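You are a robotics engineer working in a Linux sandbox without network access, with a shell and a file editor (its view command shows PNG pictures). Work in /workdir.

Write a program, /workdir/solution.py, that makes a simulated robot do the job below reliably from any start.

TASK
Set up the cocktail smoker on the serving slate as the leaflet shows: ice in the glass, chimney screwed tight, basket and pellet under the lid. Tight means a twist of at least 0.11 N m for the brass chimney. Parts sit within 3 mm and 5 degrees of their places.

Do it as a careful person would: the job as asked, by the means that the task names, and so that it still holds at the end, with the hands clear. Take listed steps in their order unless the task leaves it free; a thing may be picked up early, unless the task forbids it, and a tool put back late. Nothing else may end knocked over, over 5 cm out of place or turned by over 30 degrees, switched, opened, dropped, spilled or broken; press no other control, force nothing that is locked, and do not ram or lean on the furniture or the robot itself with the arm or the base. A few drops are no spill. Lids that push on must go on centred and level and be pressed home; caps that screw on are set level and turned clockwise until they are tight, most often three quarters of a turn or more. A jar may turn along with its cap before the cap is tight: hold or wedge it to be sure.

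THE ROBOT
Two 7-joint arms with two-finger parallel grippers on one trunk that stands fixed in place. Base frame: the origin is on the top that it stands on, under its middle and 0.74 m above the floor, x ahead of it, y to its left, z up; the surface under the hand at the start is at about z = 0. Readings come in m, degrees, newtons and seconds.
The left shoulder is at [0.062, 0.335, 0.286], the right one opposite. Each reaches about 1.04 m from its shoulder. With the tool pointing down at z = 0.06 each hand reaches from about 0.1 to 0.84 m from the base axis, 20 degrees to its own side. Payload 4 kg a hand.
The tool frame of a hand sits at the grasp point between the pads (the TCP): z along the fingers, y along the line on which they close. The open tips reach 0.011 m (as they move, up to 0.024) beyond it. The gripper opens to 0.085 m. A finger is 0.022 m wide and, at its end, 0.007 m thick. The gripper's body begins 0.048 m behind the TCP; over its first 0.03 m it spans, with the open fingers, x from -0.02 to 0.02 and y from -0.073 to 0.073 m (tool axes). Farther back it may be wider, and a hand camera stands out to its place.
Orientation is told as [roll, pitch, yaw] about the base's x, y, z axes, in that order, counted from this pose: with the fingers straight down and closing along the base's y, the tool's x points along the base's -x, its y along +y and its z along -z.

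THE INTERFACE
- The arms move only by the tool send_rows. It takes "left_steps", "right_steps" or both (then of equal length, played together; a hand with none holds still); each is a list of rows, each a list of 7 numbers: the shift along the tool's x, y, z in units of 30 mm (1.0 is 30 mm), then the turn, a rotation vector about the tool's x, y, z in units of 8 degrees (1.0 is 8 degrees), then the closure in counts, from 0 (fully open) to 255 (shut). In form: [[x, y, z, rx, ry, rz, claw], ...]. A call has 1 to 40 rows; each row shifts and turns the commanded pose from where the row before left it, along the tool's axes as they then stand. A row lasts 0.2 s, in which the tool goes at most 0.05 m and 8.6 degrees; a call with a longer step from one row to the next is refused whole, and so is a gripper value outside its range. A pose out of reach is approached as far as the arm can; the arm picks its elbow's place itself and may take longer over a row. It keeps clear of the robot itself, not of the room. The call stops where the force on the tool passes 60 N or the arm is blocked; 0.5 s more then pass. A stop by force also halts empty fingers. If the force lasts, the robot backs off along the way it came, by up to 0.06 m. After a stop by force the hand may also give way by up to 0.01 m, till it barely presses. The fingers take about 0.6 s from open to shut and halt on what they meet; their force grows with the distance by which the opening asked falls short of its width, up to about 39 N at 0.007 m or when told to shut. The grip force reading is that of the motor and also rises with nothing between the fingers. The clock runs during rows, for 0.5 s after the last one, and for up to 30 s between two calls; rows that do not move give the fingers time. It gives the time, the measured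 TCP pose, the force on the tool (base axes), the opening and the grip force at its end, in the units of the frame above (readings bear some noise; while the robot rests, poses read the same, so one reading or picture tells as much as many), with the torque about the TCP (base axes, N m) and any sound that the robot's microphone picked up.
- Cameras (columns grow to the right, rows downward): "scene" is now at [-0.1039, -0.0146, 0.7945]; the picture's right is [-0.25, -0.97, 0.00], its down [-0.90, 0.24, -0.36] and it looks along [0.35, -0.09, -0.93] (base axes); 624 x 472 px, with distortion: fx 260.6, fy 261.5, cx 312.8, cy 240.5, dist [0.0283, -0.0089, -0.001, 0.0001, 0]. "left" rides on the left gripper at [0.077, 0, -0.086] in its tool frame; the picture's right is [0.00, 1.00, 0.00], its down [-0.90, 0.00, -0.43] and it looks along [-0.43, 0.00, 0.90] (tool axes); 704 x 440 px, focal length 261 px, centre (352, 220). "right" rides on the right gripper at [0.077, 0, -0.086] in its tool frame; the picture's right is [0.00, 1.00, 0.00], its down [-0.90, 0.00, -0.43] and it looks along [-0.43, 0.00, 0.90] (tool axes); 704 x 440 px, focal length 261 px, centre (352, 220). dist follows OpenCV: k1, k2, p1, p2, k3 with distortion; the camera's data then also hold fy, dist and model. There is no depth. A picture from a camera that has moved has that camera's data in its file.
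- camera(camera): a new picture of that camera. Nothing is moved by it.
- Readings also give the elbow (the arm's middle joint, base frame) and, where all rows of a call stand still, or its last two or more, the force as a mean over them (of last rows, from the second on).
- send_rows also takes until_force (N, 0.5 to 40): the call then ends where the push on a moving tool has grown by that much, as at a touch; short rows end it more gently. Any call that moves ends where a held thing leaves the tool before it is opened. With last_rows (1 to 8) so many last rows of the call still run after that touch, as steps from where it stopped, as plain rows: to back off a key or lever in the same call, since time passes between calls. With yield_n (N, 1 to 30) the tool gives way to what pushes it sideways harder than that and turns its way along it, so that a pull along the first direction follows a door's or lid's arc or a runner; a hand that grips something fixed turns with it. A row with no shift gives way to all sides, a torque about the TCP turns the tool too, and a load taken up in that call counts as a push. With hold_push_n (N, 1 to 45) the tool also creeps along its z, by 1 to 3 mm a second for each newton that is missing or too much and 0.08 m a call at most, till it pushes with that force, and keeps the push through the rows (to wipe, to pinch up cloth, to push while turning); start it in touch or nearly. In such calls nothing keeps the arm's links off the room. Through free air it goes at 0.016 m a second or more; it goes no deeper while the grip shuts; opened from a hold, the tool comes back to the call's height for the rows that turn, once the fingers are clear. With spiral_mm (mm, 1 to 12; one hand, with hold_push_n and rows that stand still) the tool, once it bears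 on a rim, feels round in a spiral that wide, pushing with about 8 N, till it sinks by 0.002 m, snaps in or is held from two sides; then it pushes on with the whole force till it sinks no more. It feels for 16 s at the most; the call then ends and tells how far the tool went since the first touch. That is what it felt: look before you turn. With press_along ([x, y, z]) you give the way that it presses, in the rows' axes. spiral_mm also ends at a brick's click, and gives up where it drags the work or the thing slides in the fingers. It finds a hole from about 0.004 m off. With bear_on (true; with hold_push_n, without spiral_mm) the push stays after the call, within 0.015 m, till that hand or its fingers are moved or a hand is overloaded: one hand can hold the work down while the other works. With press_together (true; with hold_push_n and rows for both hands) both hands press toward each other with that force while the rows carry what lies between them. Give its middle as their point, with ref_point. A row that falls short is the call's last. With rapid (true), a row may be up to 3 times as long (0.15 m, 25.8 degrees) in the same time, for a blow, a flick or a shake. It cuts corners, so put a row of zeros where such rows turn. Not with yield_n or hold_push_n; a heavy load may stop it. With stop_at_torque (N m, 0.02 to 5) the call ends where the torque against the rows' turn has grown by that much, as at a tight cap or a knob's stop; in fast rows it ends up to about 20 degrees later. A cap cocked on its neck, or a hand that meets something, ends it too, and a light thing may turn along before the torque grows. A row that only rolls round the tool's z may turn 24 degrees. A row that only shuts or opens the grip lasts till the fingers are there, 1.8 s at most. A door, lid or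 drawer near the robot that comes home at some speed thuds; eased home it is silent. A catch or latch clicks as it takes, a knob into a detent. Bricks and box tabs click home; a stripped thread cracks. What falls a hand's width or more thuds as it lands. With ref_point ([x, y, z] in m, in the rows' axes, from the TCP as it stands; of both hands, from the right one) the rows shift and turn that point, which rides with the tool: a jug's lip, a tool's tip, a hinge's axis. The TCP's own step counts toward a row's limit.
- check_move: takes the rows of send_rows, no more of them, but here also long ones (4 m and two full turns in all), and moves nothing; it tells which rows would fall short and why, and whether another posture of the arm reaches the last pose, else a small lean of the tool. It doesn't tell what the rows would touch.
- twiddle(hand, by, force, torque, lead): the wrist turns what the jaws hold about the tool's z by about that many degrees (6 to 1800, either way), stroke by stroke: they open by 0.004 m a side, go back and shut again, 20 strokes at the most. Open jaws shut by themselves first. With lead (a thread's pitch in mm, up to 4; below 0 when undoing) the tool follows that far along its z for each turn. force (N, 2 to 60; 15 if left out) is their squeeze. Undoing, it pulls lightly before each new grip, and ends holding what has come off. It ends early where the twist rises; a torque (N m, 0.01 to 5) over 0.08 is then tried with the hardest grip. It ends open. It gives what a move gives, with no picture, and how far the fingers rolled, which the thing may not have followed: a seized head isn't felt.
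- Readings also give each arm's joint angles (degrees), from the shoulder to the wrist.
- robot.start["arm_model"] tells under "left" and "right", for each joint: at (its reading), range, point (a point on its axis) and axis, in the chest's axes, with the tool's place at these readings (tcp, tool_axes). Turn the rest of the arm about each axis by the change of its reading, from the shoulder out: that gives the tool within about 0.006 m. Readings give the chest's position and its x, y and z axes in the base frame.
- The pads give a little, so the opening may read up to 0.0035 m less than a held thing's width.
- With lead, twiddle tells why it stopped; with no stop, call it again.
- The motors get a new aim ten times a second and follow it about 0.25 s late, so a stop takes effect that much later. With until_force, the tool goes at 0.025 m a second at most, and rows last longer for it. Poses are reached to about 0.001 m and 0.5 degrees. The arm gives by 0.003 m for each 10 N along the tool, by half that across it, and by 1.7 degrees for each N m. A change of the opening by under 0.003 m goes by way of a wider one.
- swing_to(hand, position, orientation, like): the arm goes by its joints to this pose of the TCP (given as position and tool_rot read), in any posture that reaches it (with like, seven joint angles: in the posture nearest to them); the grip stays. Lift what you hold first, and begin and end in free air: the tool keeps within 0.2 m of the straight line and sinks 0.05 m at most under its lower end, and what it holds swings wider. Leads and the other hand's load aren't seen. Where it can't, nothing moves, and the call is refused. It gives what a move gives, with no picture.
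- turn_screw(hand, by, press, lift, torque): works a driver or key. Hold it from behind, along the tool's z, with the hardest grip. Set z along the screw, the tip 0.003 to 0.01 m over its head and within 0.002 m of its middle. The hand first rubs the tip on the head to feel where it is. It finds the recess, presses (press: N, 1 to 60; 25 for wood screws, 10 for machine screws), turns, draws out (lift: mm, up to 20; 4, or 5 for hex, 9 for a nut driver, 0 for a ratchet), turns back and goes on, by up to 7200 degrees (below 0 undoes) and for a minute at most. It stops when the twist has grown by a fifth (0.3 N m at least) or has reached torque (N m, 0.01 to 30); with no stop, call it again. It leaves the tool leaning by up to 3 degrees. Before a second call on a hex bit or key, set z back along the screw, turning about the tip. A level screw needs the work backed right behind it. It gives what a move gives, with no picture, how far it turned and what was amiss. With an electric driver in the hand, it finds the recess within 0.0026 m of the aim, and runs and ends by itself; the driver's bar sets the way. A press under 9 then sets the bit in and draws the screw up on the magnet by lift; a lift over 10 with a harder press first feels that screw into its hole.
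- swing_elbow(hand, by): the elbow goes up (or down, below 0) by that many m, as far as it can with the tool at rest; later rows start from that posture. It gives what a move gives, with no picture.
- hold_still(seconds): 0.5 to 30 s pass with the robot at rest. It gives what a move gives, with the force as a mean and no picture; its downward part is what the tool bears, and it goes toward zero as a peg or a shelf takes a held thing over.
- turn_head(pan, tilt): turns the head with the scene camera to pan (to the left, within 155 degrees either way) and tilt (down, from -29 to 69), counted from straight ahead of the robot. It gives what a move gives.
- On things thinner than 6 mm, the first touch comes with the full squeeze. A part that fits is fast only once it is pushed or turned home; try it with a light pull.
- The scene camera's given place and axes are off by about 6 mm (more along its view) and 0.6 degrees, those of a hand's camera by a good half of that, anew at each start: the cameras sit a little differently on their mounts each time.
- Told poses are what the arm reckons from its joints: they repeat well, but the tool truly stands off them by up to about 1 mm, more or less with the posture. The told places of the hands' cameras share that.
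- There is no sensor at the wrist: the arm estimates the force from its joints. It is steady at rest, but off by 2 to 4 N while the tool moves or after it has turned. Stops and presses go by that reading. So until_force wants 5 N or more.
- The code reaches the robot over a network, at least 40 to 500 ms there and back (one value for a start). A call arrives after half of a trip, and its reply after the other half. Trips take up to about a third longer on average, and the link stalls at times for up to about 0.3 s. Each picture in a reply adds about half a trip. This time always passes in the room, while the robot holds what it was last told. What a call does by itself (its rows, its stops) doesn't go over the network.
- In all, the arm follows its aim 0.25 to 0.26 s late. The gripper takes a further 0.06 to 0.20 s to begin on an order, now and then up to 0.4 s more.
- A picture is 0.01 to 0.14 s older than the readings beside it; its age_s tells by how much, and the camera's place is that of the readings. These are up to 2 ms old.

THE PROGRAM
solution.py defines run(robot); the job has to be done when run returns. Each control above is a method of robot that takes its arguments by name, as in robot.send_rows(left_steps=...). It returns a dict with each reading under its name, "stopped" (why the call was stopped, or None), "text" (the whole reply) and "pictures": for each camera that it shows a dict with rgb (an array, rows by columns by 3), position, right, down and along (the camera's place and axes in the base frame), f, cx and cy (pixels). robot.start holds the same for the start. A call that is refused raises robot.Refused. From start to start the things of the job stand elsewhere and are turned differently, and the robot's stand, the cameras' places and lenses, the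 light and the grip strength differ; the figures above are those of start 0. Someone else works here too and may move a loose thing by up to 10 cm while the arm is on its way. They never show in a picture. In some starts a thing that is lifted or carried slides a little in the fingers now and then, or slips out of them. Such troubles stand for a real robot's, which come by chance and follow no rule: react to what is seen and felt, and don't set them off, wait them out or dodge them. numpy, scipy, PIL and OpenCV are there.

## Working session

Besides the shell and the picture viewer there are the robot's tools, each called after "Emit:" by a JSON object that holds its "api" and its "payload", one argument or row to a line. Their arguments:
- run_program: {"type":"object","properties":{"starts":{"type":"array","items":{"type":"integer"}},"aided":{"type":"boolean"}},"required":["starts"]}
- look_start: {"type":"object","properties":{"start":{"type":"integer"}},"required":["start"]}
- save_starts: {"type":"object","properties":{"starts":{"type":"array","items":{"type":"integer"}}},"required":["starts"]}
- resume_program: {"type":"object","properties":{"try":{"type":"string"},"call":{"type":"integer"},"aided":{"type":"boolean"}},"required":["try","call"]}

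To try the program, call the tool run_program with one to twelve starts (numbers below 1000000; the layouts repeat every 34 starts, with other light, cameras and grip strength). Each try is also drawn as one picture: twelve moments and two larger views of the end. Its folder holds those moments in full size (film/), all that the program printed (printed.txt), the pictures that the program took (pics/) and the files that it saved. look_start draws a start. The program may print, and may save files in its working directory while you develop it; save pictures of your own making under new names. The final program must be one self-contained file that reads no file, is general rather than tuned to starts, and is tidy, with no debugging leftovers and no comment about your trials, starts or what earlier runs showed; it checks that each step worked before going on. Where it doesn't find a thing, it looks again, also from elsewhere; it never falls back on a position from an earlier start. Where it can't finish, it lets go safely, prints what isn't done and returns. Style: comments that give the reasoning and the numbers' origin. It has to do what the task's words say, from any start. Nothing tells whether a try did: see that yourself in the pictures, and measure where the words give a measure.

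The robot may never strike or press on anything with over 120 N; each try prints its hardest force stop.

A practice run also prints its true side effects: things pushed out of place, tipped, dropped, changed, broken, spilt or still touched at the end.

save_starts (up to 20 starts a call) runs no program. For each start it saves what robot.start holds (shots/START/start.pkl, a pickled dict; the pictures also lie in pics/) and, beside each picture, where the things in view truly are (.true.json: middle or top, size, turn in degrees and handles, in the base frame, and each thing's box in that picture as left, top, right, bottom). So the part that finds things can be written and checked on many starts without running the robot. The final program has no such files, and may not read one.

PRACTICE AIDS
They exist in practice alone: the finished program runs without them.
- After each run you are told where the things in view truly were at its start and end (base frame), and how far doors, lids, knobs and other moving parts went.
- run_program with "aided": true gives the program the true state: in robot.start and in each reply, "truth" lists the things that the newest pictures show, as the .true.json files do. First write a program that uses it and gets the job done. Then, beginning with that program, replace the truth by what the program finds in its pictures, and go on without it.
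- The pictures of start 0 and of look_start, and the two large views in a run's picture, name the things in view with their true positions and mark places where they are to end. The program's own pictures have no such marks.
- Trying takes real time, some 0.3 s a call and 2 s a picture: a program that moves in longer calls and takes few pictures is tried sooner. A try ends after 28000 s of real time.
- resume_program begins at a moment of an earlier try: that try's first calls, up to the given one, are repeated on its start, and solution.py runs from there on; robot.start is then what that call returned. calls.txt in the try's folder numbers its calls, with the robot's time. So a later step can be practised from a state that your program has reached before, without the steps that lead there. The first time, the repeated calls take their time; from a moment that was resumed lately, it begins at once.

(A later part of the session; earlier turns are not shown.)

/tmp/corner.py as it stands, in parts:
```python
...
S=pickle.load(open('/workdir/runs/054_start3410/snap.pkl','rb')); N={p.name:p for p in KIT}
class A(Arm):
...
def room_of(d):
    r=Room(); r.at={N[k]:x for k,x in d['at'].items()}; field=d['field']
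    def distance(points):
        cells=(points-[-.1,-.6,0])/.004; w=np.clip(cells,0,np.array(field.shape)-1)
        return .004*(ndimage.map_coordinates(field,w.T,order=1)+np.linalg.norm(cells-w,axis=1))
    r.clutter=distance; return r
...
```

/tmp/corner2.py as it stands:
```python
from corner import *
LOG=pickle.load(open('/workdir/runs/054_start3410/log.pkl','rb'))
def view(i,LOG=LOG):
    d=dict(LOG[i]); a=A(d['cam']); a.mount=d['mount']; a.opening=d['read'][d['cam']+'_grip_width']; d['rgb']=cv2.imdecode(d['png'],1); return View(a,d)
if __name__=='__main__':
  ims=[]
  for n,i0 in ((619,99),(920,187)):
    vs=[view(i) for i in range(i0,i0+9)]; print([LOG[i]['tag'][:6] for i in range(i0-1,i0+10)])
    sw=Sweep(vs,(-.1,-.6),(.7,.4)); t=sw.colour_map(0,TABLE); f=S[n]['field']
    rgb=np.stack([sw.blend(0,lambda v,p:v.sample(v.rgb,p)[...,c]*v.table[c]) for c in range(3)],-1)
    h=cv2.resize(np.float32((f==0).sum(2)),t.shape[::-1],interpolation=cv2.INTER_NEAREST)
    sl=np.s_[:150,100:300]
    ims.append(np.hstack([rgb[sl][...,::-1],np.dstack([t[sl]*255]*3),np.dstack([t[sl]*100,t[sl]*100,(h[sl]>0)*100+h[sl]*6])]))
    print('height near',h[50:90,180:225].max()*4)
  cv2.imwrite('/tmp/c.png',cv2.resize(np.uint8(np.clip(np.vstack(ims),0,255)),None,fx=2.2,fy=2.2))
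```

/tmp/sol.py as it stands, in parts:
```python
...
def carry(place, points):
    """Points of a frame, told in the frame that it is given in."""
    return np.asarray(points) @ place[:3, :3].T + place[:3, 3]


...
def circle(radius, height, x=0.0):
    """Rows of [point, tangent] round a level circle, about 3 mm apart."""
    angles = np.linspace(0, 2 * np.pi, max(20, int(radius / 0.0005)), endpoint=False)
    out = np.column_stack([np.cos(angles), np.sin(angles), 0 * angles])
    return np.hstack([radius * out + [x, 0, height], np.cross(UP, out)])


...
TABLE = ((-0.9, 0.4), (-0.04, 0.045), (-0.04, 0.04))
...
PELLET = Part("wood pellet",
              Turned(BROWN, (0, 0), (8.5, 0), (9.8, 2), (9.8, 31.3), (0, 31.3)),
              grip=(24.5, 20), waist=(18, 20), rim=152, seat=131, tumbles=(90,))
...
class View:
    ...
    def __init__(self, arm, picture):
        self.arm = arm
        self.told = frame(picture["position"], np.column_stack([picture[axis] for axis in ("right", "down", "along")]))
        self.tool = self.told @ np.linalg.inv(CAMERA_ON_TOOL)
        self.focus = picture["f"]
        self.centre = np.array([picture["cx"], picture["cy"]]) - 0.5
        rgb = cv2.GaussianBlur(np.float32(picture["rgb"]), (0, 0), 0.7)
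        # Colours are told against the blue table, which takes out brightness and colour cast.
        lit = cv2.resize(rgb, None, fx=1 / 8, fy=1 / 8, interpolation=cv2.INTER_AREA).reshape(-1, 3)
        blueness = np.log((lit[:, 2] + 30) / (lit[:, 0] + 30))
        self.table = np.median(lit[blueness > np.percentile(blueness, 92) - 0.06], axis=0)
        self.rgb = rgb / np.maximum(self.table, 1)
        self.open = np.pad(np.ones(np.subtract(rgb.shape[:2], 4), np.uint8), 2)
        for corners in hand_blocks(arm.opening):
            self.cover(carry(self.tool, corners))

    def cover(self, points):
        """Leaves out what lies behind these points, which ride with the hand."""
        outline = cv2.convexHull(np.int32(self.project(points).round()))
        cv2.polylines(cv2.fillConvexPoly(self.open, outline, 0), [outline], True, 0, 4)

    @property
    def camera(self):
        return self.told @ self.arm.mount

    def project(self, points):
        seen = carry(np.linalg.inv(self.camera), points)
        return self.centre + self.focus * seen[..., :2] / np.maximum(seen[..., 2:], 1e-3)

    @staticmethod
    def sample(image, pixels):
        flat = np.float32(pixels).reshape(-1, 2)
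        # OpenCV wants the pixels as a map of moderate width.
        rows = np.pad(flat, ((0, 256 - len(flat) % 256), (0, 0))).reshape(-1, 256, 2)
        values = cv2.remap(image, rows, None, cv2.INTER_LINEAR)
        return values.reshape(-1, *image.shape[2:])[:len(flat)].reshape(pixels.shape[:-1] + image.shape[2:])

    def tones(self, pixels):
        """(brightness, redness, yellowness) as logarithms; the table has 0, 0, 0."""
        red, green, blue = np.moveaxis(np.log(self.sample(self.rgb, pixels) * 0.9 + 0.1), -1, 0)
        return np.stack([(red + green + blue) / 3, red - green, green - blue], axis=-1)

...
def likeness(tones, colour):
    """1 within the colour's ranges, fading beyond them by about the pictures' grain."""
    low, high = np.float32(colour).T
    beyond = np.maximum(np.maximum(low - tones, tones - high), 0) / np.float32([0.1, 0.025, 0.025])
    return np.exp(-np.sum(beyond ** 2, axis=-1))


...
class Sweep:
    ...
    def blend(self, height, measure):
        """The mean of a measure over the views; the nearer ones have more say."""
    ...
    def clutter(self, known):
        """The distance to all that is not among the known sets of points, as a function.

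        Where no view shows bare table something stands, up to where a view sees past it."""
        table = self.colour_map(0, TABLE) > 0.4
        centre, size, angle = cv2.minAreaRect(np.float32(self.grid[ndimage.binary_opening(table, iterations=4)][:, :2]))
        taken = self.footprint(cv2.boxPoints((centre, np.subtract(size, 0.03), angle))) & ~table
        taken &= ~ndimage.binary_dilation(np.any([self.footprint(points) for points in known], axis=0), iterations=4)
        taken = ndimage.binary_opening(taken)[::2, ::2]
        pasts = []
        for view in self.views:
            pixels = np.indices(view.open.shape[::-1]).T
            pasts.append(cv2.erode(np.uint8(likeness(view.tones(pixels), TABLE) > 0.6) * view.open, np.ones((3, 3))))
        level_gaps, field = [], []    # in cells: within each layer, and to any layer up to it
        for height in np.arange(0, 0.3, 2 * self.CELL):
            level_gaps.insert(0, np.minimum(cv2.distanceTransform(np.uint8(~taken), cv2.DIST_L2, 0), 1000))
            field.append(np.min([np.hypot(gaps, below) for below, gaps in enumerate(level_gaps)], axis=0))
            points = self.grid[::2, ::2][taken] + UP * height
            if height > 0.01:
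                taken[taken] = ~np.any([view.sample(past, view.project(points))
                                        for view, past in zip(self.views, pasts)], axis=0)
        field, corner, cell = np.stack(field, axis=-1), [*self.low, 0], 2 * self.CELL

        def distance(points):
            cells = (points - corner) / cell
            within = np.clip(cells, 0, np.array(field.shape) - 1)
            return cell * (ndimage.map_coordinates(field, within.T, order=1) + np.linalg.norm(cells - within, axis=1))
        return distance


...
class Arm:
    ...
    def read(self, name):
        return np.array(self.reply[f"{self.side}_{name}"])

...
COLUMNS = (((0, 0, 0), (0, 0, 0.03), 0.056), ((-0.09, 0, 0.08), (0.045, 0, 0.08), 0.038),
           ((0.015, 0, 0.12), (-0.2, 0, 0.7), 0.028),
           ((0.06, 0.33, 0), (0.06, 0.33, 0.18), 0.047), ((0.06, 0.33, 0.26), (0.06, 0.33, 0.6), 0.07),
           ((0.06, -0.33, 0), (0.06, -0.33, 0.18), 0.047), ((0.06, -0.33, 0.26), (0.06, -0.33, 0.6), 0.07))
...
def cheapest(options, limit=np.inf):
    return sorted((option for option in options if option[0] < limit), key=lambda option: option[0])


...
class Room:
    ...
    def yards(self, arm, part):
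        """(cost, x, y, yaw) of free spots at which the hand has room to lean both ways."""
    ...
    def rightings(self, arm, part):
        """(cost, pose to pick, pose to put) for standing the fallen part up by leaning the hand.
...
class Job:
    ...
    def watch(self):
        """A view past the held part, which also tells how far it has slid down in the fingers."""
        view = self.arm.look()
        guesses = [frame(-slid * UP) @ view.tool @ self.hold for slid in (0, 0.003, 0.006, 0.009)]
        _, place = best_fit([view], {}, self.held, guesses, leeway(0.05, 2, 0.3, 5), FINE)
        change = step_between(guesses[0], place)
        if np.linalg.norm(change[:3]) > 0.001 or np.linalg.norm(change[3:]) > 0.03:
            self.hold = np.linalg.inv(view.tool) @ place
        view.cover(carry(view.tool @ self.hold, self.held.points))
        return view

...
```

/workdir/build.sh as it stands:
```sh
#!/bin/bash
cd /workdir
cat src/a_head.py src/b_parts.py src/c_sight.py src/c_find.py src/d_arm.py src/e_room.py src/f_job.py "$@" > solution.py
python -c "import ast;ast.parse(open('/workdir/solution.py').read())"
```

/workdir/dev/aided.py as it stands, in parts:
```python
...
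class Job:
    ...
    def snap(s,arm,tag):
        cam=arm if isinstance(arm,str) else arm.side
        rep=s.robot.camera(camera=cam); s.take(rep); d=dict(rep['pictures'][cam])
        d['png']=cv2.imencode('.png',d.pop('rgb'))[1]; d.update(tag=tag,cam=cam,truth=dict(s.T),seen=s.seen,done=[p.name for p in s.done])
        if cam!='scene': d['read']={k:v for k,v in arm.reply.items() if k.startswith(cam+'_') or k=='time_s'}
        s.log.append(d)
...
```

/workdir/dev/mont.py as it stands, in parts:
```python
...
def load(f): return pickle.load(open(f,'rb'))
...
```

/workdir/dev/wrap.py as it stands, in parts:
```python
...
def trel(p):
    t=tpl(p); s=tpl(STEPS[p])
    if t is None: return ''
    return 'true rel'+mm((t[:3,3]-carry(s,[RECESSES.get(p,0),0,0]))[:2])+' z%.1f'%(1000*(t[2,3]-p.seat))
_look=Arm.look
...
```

View /tmp/c.png

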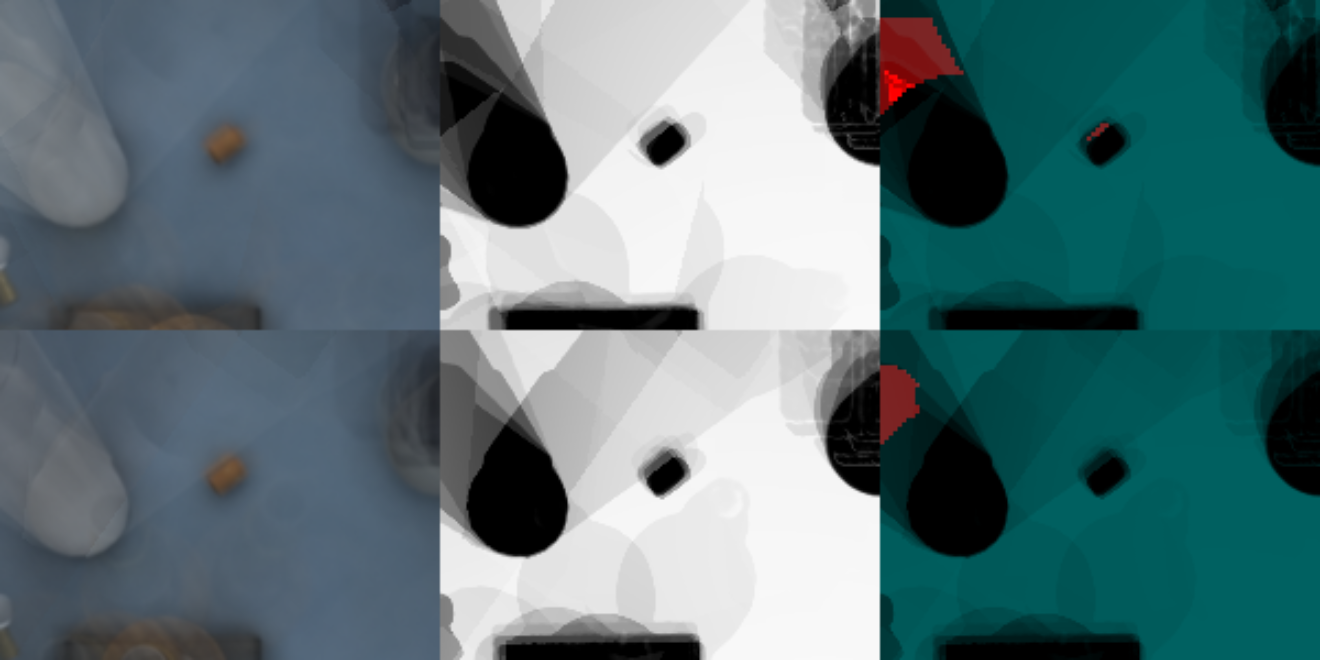

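```bash
cd /tmp; export OMP_NUM_THREADS=1; cat > /tmp/corner3.py <<'E'
from corner import *
np.set_printoptions(suppress=True,linewidth=200)
for n in (951,1091):
    r=room_of(S[n]); a=A('left')
    print([tuple(float(x) for x in np.round(y,2)) for y in cheapest(r.yards(a,PELLET))[:20]])
    o=cheapest(r.rightings(a,PELLET))
    for c,p,q in o[:14]: print('  %.1f'%c,p[3:].round(),q.round(2))
E
python corner3.py; grep -c "" /workdir/runs/054_start3410/calls.txt; grep -h "cost" /workdir/runs/0[3-5]*/out.txt | awk '{print}' | python -c "
import sys,re
import numpy as np
n=0
for l in sys.stdin:
    m=re.findall(r'\[(.*?)\]',l)
    if len(m)==2:
        a,b=[np.array(x.split(),float) for x in m]
        n+=abs(a[1]-b[1])>30
print('rightings',n)"
```

```text
[(3.46, 0.04, -0.19, 30.0), (4.2, 0.12, -0.12, 210.0), (4.49, 0.12, -0.12, 30.0), (5.03, 0.18, -0.06, 210.0), (5.51, 0.12, -0.12, 180.0), (13.55, 0.18, -0.12, 30.0), (17.45, 0.18, -0.12, 210.0), (21.76, 0.18, -0.12, 180.0), (21.86, 0.04, -0.19, 150.0), (29.66, 0.12, -0.18, 210.0), (33.79, 0.04, -0.19, 180.0), (34.02, 0.12, -0.06, 210.0), (34.09, 0.12, -0.18, 30.0), (37.83, 0.12, -0.06, 30.0), (50.42, 0.18, -0.06, 180.0), (51.95, 0.12, -0.18, 180.0), (54.57, 0.18, 0.0, 210.0), (58.86, 0.12, -0.12, 0.0), (60.54, 0.18, 0.0, 240.0), (65.26, 0.36, -0.06, 90.0)]
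  5.2 [ 30. -24.] [ 0.04 -0.19  0.02 30.   65.  ]
  5.5 [ 30. -29.] [ 0.04 -0.19  0.02 30.   59.7 ]
  5.7 [ 30. -35.] [ 0.04 -0.19  0.03 30.   54.41]
  6.0 [ 30. -40.] [ 0.04 -0.19  0.03 30.   49.11]
  6.8 [ 30. -24.] [  0.18  -0.06   0.02 210.    65.  ]
  7.0 [ 30. -29.] [  0.18  -0.06   0.02 210.    59.7 ]
  7.1 [-150.   49.] [  0.04  -0.19   0.03  30.   -40.  ]
  7.3 [ 30. -35.] [  0.18  -0.06   0.03 210.    54.41]
  7.6 [ 30. -40.] [  0.18  -0.06   0.03 210.    49.11]
  8.6 [-150.   49.] [  0.18  -0.06   0.03 210.   -40.  ]
  10.9 [-150.    0.] [ 0.04 -0.19  0.03 30.    0.  ]
  11.1 [-150.   -5.] [ 0.04 -0.19  0.03 30.   -5.  ]
  11.3 [30. -5.] [ 0.04 -0.19  0.03 30.   -5.  ]
  11.3 [-150.  -10.] [  0.04  -0.19   0.03  30.   -10.  ]
[(3.46, 0.04, -0.19, 30.0), (4.2, 0.12, -0.12, 210.0), (4.5, 0.12, -0.12, 30.0), (5.04, 0.18, -0.06, 210.0), (5.52, 0.12, -0.12, 180.0), (13.55, 0.18, -0.12, 30.0), (17.46, 0.18, -0.12, 210.0), (21.77, 0.18, -0.12, 180.0), (24.99, 0.04, -0.19, 150.0), (29.66, 0.12, -0.18, 210.0), (33.42, 0.04, -0.19, 180.0), (34.03, 0.12, -0.06, 210.0), (34.1, 0.12, -0.18, 30.0), (37.84, 0.12, -0.06, 30.0), (50.42, 0.18, -0.06, 180.0), (51.95, 0.12, -0.18, 180.0), (54.58, 0.18, 0.0, 210.0), (58.87, 0.12, -0.12, 0.0), (60.55, 0.18, 0.0, 240.0), (65.26, 0.36, -0.06, 90.0)]
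  5.0 [211. -25.] [ 0.04 -0.19  0.02 30.   65.  ]
  5.3 [211. -30.] [ 0.04 -0.19  0.02 30.   60.1 ]
  5.5 [211. -35.] [ 0.04 -0.19  0.03 30.   55.2 ]
  5.7 [211. -40.] [ 0.04 -0.19  0.03 30.   50.3 ]
  6.2 [31. 50.] [  0.04  -0.19   0.03  30.   -40.  ]
  6.4 [31. 55.] [  0.04  -0.19   0.03  30.   -35.1 ]
  6.6 [211. -25.] [  0.18  -0.06   0.02 210.    65.  ]
  6.7 [31. 60.] [  0.04  -0.19   0.03  30.   -30.2 ]
  6.8 [211. -30.] [  0.18  -0.06   0.02 210.    60.1 ]
  6.9 [31. 65.] [  0.04  -0.19   0.03  30.   -25.3 ]
  7.1 [211. -35.] [  0.18  -0.06   0.03 210.    55.2 ]
  7.3 [211. -40.] [  0.18  -0.06   0.03 210.    50.3 ]
  7.7 [31. 50.] [  0.18  -0.06   0.03 210.   -40.  ]
  8.0 [31. 55.] [  0.18  -0.06   0.03 210.   -35.1 ]
1330
rightings 32
```

```bash
cd /workdir; export OMP_NUM_THREADS=1; python - <<'E'
p='src/c_sight.py'; s=open(p).read()
s=s.replace('''    def cover(self, points):
        """Leaves out what lies behind these points, which ride with the hand."""
        outline = cv2.convexHull(np.int32(self.project(points).round()))
''','''    def outline(self, points):
        return cv2.convexHull(np.int32(self.project(points).round()))

    def cover(self, points):
        """Leaves out what lies behind these points, which ride with the hand."""
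        outline = self.outline(points)
''')
open(p,'w').write(s)
p='src/c_find.py'; s=open(p).read()
s=s.replace('''        Where no view shows bare table something stands, up to where a view sees past it."""
        table =''','''        Where the views show neither bare table nor a known thing before it, something stands,
        up to where a view sees past it."""
        def strangeness(view, pixels):
            unexplained = np.ones_like(view.open)
            for points in known:
                cv2.fillConvexPoly(unexplained, view.outline(points), 0)
            return view.sample(unexplained, pixels) * (1 - likeness(view.tones(pixels), TABLE))

        table =''')
s=s.replace('''        taken = ndimage.binary_opening(taken)[::2, ::2]
''','''        taken = ndimage.binary_opening(taken & (self.blend(0, strangeness) > 0.15))[::2, ::2]
''')
open(p,'w').write(s)
E
./build.sh; cp solution.py /tmp/sol.py; cat > /tmp/corner4.py <<'E'
from corner2 import *
import glob
ims=[]
for f in sys.argv[1:]:
    S=pickle.load(open(f+'/snap.pkl','rb')); L=pickle.load(open(f+'/log.pkl','rb'))
    idx=[i for i,d in enumerate(L) if d['tag'].startswith('survey')]
    for k in range(0,len(idx),9):
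        g=idx[k:k+9]; later=[n for n in S if n>=L[g[-1]]['n']]
        if not later or len(g)<9: continue
        d=S[min(later)]; vs=[view(i,L) for i in g]
        for v in vs: v.arm.mount=d['arms'][v.arm.side=='left'][0]
        sw=Sweep(vs,(-.1,-.6),(.7,.4)); cols=[circle(r+0.015,0)[:,:3]+ft for ft,_,r in COLUMNS]
        c=sw.clutter(cols+[carry(pl,N[p].points) for p,pl in d['at'].items()])
        new=dict(zip(c.__code__.co_freevars,[x.cell_contents for x in c.__closure__]))['field']; old=d['field']
        hn,ho=(new==0).sum(2),(old==0).sum(2); gone=(ho>0)&(hn==0)
        lab,n=ndimage.label(gone); 
        if k in (0,9):
          rgb=np.stack([sw.blend(0,lambda v,p:v.sample(v.rgb,p)[...,c]*v.table[c]) for c in range(3)],-1)[...,::-1].copy()
          up=lambda m: cv2.resize(np.uint8(m),rgb.shape[1::-1],interpolation=cv2.INTER_NEAREST)>0
          rgb[up(gone)]=[0,0,255]; rgb[up(hn>0)]=rgb[up(hn>0)]*.6+[0,100,0]; ims.append(rgb)
        print(f[-14:],k//9,'kept',(hn>0).sum(),'gone',[(int((lab==j).sum()),(np.argwhere(lab==j).mean(0)*.004+[-.1,-.6]).round(2).tolist(),int(ho[lab==j].max()*4)) for j in range(1,n+1) if (lab==j).sum()>3][:6])
ims=ims[:6]; ims+=[ims[0]*0]*(-len(ims)%3)
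cv2.imwrite('/tmp/c.png',np.uint8(np.clip(np.vstack([np.hstack(ims[i:i+3]) for i in range(0,len(ims),3)]),0,255)))
E
cd /tmp; python corner4.py /workdir/runs/054_start{3410,3421,3431,3445,30029}
```

```text
/054_start3410 0 kept 13108 gone []
/054_start3410 1 kept 11772 gone [(20, [-0.07, -0.06], 16)]
/054_start3410 2 kept 12259 gone [(6, [0.02, -0.2], 16)]
/054_start3410 3 kept 12710 gone [(13, [0.02, -0.21], 16)]
/054_start3410 4 kept 13342 gone []
/054_start3410 5 kept 13201 gone [(4, [0.01, -0.2], 16), (6, [0.17, -0.29], 16)]
/054_start3410 6 kept 11443 gone [(6, [-0.07, -0.39], 16), (12, [0.02, -0.2], 16), (17, [0.16, -0.39], 16)]
/054_start3410 7 kept 12609 gone [(8, [0.6, 0.37], 300)]
/054_start3410 8 kept 11328 gone []
/054_start3410 9 kept 13975 gone [(4, [0.01, -0.2], 16)]
/054_start3410 10 kept 12855 gone []
/054_start3421 0 kept 8033 gone [(23, [0.68, 0.34], 300)]
/054_start3421 1 kept 8307 gone [(9, [0.68, 0.36], 300)]
/054_start3421 2 kept 8517 gone [(14, [0.12, -0.26], 16), (98, [0.67, 0.36], 300)]
/054_start3421 3 kept 7983 gone []
/054_start3421 4 kept 8151 gone []
/054_start3431 0 kept 7874 gone [(8, [0.22, -0.36], 16)]
/054_start3431 1 kept 8185 gone [(32, [-0.07, -0.07], 300)]
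/054_start3445 0 kept 7802 gone [(10, [0.1, -0.13], 16)]
054_start30029 0 kept 7835 gone [(8, [-0.01, -0.15], 24), (5, [-0.0, -0.16], 24), (9, [0.15, 0.22], 20)]
054_start30029 1 kept 8043 gone [(32, [-0.07, -0.07], 300), (18, [-0.01, -0.16], 16), (6, [0.15, 0.22], 20)]
```

View /tmp/c.png

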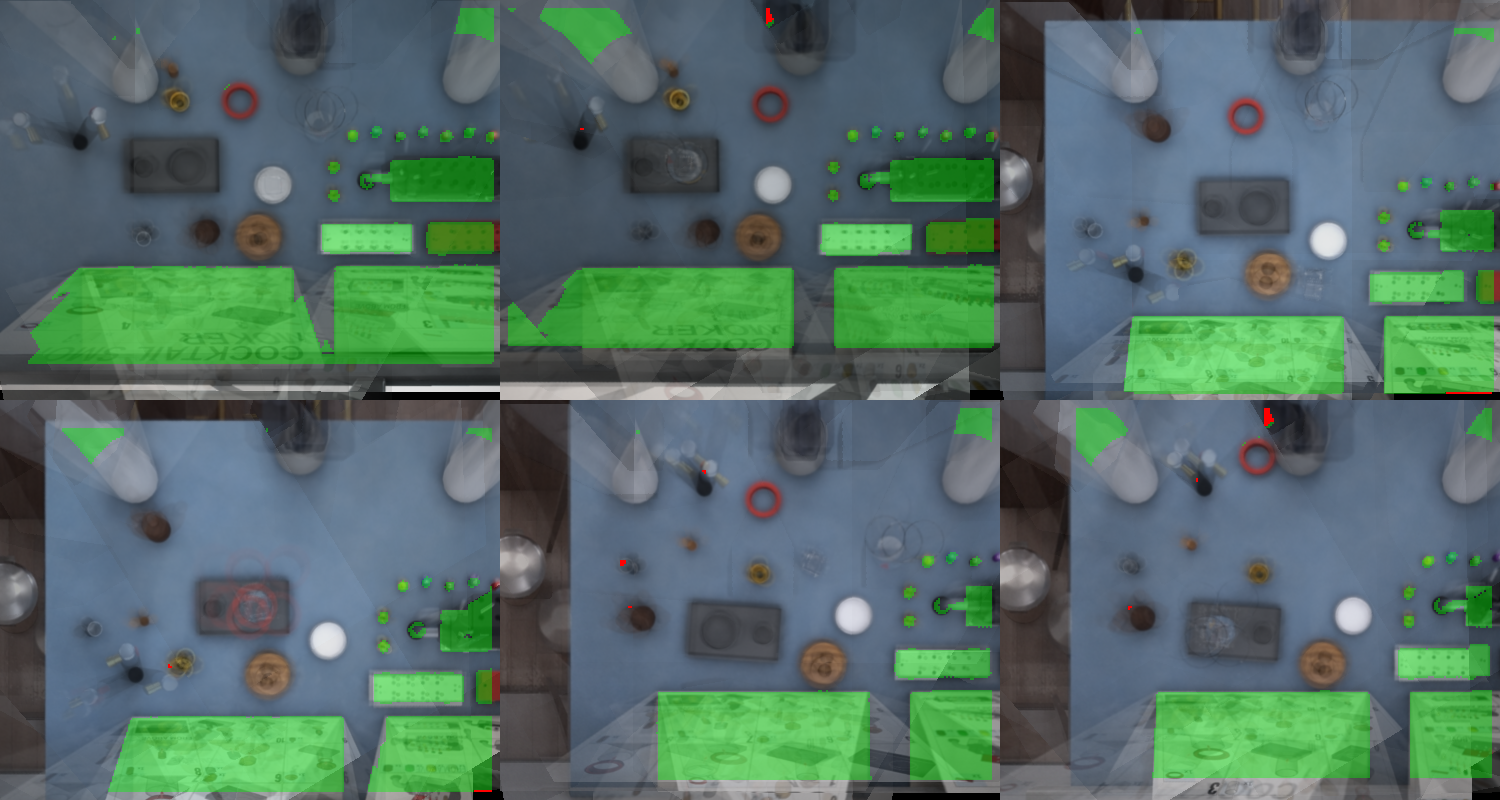

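```bash
cd /workdir; export OMP_NUM_THREADS=1; python - <<'E'
p='src/c_sight.py'; s=open(p).read()
old=s[s.index("    def outline(self, points):"):s.index("    @property\n    def camera")]
s=s.replace(old,'''    def cover(self, mask, points):
        """Takes what lies behind these points out of the mask, and two pixels more for the blur."""
        outline = cv2.convexHull(np.int32(self.project(points).round()))
        cv2.polylines(cv2.fillConvexPoly(mask, outline, 0), [outline], True, 0, 4)

''').replace("self.cover(carry(self.tool, corners))","self.cover(self.open, carry(self.tool, corners))")
open(p,'w').write(s)
p='src/c_find.py'; s=open(p).read()
s=s.replace("cv2.fillConvexPoly(unexplained, view.outline(points), 0)","view.cover(unexplained, points)")
open(p,'w').write(s)
p='src/f_job.py'; s=open(p).read()
s=s.replace("view.cover(carry(","view.cover(view.open, carry(")
open(p,'w').write(s)
E
grep -n "cover(" src/*.py; ./build.sh; cp solution.py /tmp/sol.py; cat > /tmp/corner5.py <<'E'
from corner2 import *
tot=np.zeros(3,int)
for f in sys.argv[1:]:
    try: S=pickle.load(open(f+'/snap.pkl','rb')); L=pickle.load(open(f+'/log.pkl','rb'))
    except Exception: continue
    idx=[i for i,d in enumerate(L) if d['tag'].startswith('survey')]
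    for k in range(0,len(idx),9):
        g=idx[k:k+9]; later=[n for n in S if n>=L[g[-1]]['n']]
        if not later or len(g)<9: continue
        d=S[min(later)]; vs=[view(i,L) for i in g]
        for v in vs: v.arm.mount=d['arms'][v.arm.side=='left'][0]
        sw=Sweep(vs,(-.1,-.6),(.7,.4)); cols=[circle(r+0.015,0)[:,:3]+ft for ft,_,r in COLUMNS]
        c=sw.clutter(cols+[carry(pl,N[p].points) for p,pl in d['at'].items()]); o=room_of(d).clutter
        new=dict(zip(c.__code__.co_freevars,[x.cell_contents for x in c.__closure__]))['field']; old=d['field']
        hn,ho=(new==0).sum(2),(old==0).sum(2)
        near=lambda c:[p for p,pl in d['at'].items() if c(carry(pl,N[p].points)).min()<.016]
        # real things: distance of their true middles to the clutter
        lost=[(t['name'],round(o(np.array([t['centre']])*[1,1,0])[0],3),round(c(np.array([t['centre']])*[1,1,0])[0],3)) for t in L[g[-1]]['truth'].values() if t['name'] not in N and t['centre'][1]<.38 and c(np.array([t['centre']])*[1,1,0])[0]>o(np.array([t['centre']])*[1,1,0])[0]+.003]
        tot+=[1,len(near(o)),len(near(c))]
        if near(c) or lost: print(f[-14:],k//9,near(c),lost)
print(tot)
E
cd /tmp; time python corner5.py /workdir/runs/05[34]_* /workdir/runs/038_* /workdir/runs/042_*
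```

```text
src/c_find.py:182:                view.cover(unexplained, points)
src/c_sight.py:31:            self.cover(self.open, carry(self.tool, corners))
src/c_sight.py:33:    def cover(self, mask, points):
src/f_job.py:299:        view.cover(view.open, carry(view.tool @ self.hold, self.held.points))
src/f_job.py:470:    def recover(self):
src/f_job.py:493:                job.recover()
src/f_job.py:502:            job.recover()
053_start30029 0 ['smoke top'] []
053_start30029 1 ['smoke top'] []
054_start30029 0 ['smoke top'] []
054_start30029 1 ['smoke top'] []
/054_start3426 0 ['smoke top'] []
/054_start3431 0 ['smoke top'] []
/054_start3431 1 ['smoke top'] []
/054_start3445 0 ['smoke top'] []
/038_start3400 0 ['smoke top'] []
/038_start3403 0 ['smoke top'] []
/038_start3405 0 ['smoke top'] []
/038_start3413 0 ['smoke top', 'ice block'] []
/038_start3431 0 ['smoke top'] []
/042_start3431 0 ['smoke top'] []
[37 75 15]
real	0m47.912s
user	0m47.794s
sys	0m1.686s
```

```bash
cd /workdir; for f in runs/054_*/out.txt; do echo $f; awk '/DONE brass/{f=1} f' $f | grep -E "^DONE|^  plan|^[a-z]" | sed -E 's/^  plan.*/P/; s/ t [0-9.]+ #.*//; s/true rel/rel/' | cut -c1-110 | tr '\n' ' ' | sed 's/DONE/\n  /g' | cut -c1-200; echo; done
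```

```text
runs/054_start30029/out.txt

   brass chimney off [-0.2 -0.2 -4.2] rel[0.0 0.0] z0.0 axis [0.5 -0.7] [-0.0 0.1] P P 
   mesh basket off [0.1 -0.1 0.7] rel[-1.0 0.0] z0.0 axis [0.5 -0.2] [-0.0 0.1] P P 
   wood pellet off [0.2 -0.3 -0.1] rel[0.0 0.0] z0.0 axis [0.4 -0.4] [-0.0 0.1] P P 
   snuffer lid off [-0.2 0.2 0.2] rel[-1.0 1.0] z0.0 axis [0.1 -0.0] [-0.0 1.1] P 
   bar torch off [-0.8 0.2 -0.2] rel[-0.8 1.1] z0.0 axis [4.9 -85.6] [5.2 -84.7] cpu 90 pics 126 

runs/054_start3410/out.txt

   brass chimney off [-0.0 0.1 -4.1] rel[0.0 0.0] z0.0 axis [0.4 -0.6] [0.5 -1.0] P P 
   mesh basket off [-0.3 0.4 0.6] rel[0.0 1.0] z0.0 axis [-0.2 0.2] [0.5 0.0] P wood pellet: stopped in row 11 (left hand): the held thing left the tool; the commanded pose is now the measur wood pell
   wood pellet off [-0.2 0.1 -0.3] rel[0.0 1.0] z0.0 axis [-0.0 -0.5] [0.5 0.0] P P 
   snuffer lid off [0.2 -0.3 0.3] rel[1.0 0.0] z0.0 axis [0.3 -0.7] [1.5 -1.0] P 
   bar torch off [1.5 -0.1 -0.5] rel[1.2 -0.2] z0.0 axis [2.8 -86.1] [2.7 -86.1] cpu 198 pics 252 

runs/054_start3421/out.txt

   brass chimney off [-0.2 -0.2 -3.5] rel[0.0 0.0] z0.0 axis [0.6 0.5] [1.5 1.0] P P 
   mesh basket off [0.3 -0.5 1.0] rel[1.0 0.0] z0.0 axis [0.6 -0.5] [1.5 0.0] P P 
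   wood pellet off [0.4 -0.1 -0.5] rel[0.0 0.0] z0.0 axis [0.8 -0.3] [1.5 0.0] P snuffer lid: stopped in row 10 (left hand): the held thing left the tool; the commanded pose is now the measur P P 
   snuffer lid off [0.2 -0.8 0.1] rel[1.0 0.0] z0.0 axis [0.5 -0.9] [1.5 0.0] P bar torch: stopped in row 8 (left hand): the held thing left the tool; the commanded pose is now the measured  P bar tor
   bar torch off [-0.8 -0.1 0.6] rel[-0.8 -0.2] z0.0 axis [0.0 -86.1] [0.7 -86.1] cpu 136 pics 169 

runs/054_start3426/out.txt

   brass chimney off [-0.3 0.1 -5.3] rel[0.0 0.0] z0.0 axis [0.2 -0.6] [0.6 -0.9] P P 
   mesh basket off [0.7 -0.2 0.0] rel[1.0 0.0] z0.0 axis [0.8 -0.4] [1.6 -0.9] P P 
   wood pellet off [0.3 -0.4 -0.2] rel[-1.0 0.0] z0.0 axis [1.0 -0.9] [0.6 -0.9] P P 
   snuffer lid off [-0.1 0.6 0.0] rel[-1.0 2.0] z0.0 axis [0.2 0.1] [-0.4 1.1] P 
   bar torch off [0.5 0.1 -0.3] rel[0.3 0.4] z0.0 axis [-6.5 -85.6] [-7.2 -85.3] cpu 75 pics 113 

runs/054_start3431/out.txt

   brass chimney off [-0.2 0.2 -4.6] rel[0.0 0.0] z0.0 axis [0.4 -0.3] [1.0 -0.1] P P 
   mesh basket off [-0.1 -0.3 -2.0] rel[0.0 0.0] z0.0 axis [0.0 -0.4] [1.0 -0.1] P P 
   wood pellet off [-0.1 0.0 -1.0] rel[0.0 -1.0] z0.0 axis [0.4 -0.8] [1.0 -1.1] P P 
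   snuffer lid off [-0.8 0.3 -0.2] rel[-1.0 0.0] z0.0 axis [-0.4 -0.0] [-0.0 -0.1] P 
   bar torch off [-0.8 0.3 -0.9] rel[-0.3 -0.3] z0.0 axis [5.1 86.1] [5.7 85.5] cpu 85 pics 124 

runs/054_start3445/out.txt

   brass chimney off [-0.1 -0.0 -4.6] rel[-1.0 0.0] z0.0 axis [-0.3 -0.1] [-1.0 0.1] P P 
   mesh basket off [0.3 -0.5 0.1] rel[0.0 -1.0] z0.0 axis [0.2 -0.5] [-0.0 -0.9] P P 
   wood pellet off [0.5 0.1 -0.5] rel[0.0 0.0] z0.0 axis [0.5 0.0] [-0.0 0.1] P P 
   snuffer lid off [0.5 0.5 -0.1] rel[1.0 1.0] z0.0 axis [0.3 0.4] [1.0 0.1] P 
   bar torch off [-0.2 -0.6 -0.6] rel[0.2 -0.8] z0.0 axis [6.4 -86.3] [6.2 -86.5] cpu 72 pics 109 
```

```bash
cd /workdir; ./build.sh; awk 'length>120' solution.py | wc -l; python -c "import ast;ast.parse(open('solution.py').read())"; cp solution.py dev/final_v3.py; diff dev/final_v2.py solution.py
```

```text
0
311c311
<             self.cover(carry(self.tool, corners))
---
>             self.cover(self.open, carry(self.tool, corners))
313,314c313,314
<     def cover(self, points):
<         """Leaves out what lies behind these points, which ride with the hand."""
---
>     def cover(self, mask, points):
>         """Takes what lies behind these points out of the mask, and two pixels more for the blur."""
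316c316
<         cv2.polylines(cv2.fillConvexPoly(self.open, outline, 0), [outline], True, 0, 4)
---
>         cv2.polylines(cv2.fillConvexPoly(mask, outline, 0), [outline], True, 0, 4)
604c604,611
<         Where no view shows bare table something stands, up to where a view sees past it."""
---
>         Where the views show neither bare table nor a known thing before it, something stands,
>         up to where a view sees past it."""
>         def strangeness(view, pixels):
>             unexplained = np.ones_like(view.open)
>             for points in known:
>                 view.cover(unexplained, points)
>             return view.sample(unexplained, pixels) * (1 - likeness(view.tones(pixels), TABLE))
> 
609c616
<         taken = ndimage.binary_opening(taken)[::2, ::2]
---
>         taken = ndimage.binary_opening(taken & (self.blend(0, strangeness) > 0.15))[::2, ::2]
1057c1064,1065
<         self.nudges = {ICE: 3, CHIMNEY: 3}    # how often each may still be pushed to the middle
---
>         # The parts with much play, and how often each may still be brought nearer to the middle.
>         self.nudges = {ICE: 3, CHIMNEY: 3, BASKET: 2, PELLET: 2, LID: 2}
1322c1330
<         view.cover(carry(view.tool @ self.hold, self.held.points))
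---
>         view.cover(view.open, carry(view.tool @ self.hold, self.held.points))
1486c1494
<             else:
---
>             elif part is CHIMNEY:
1487a1496,1497
>             else:
>                 self.put_in(part)
```

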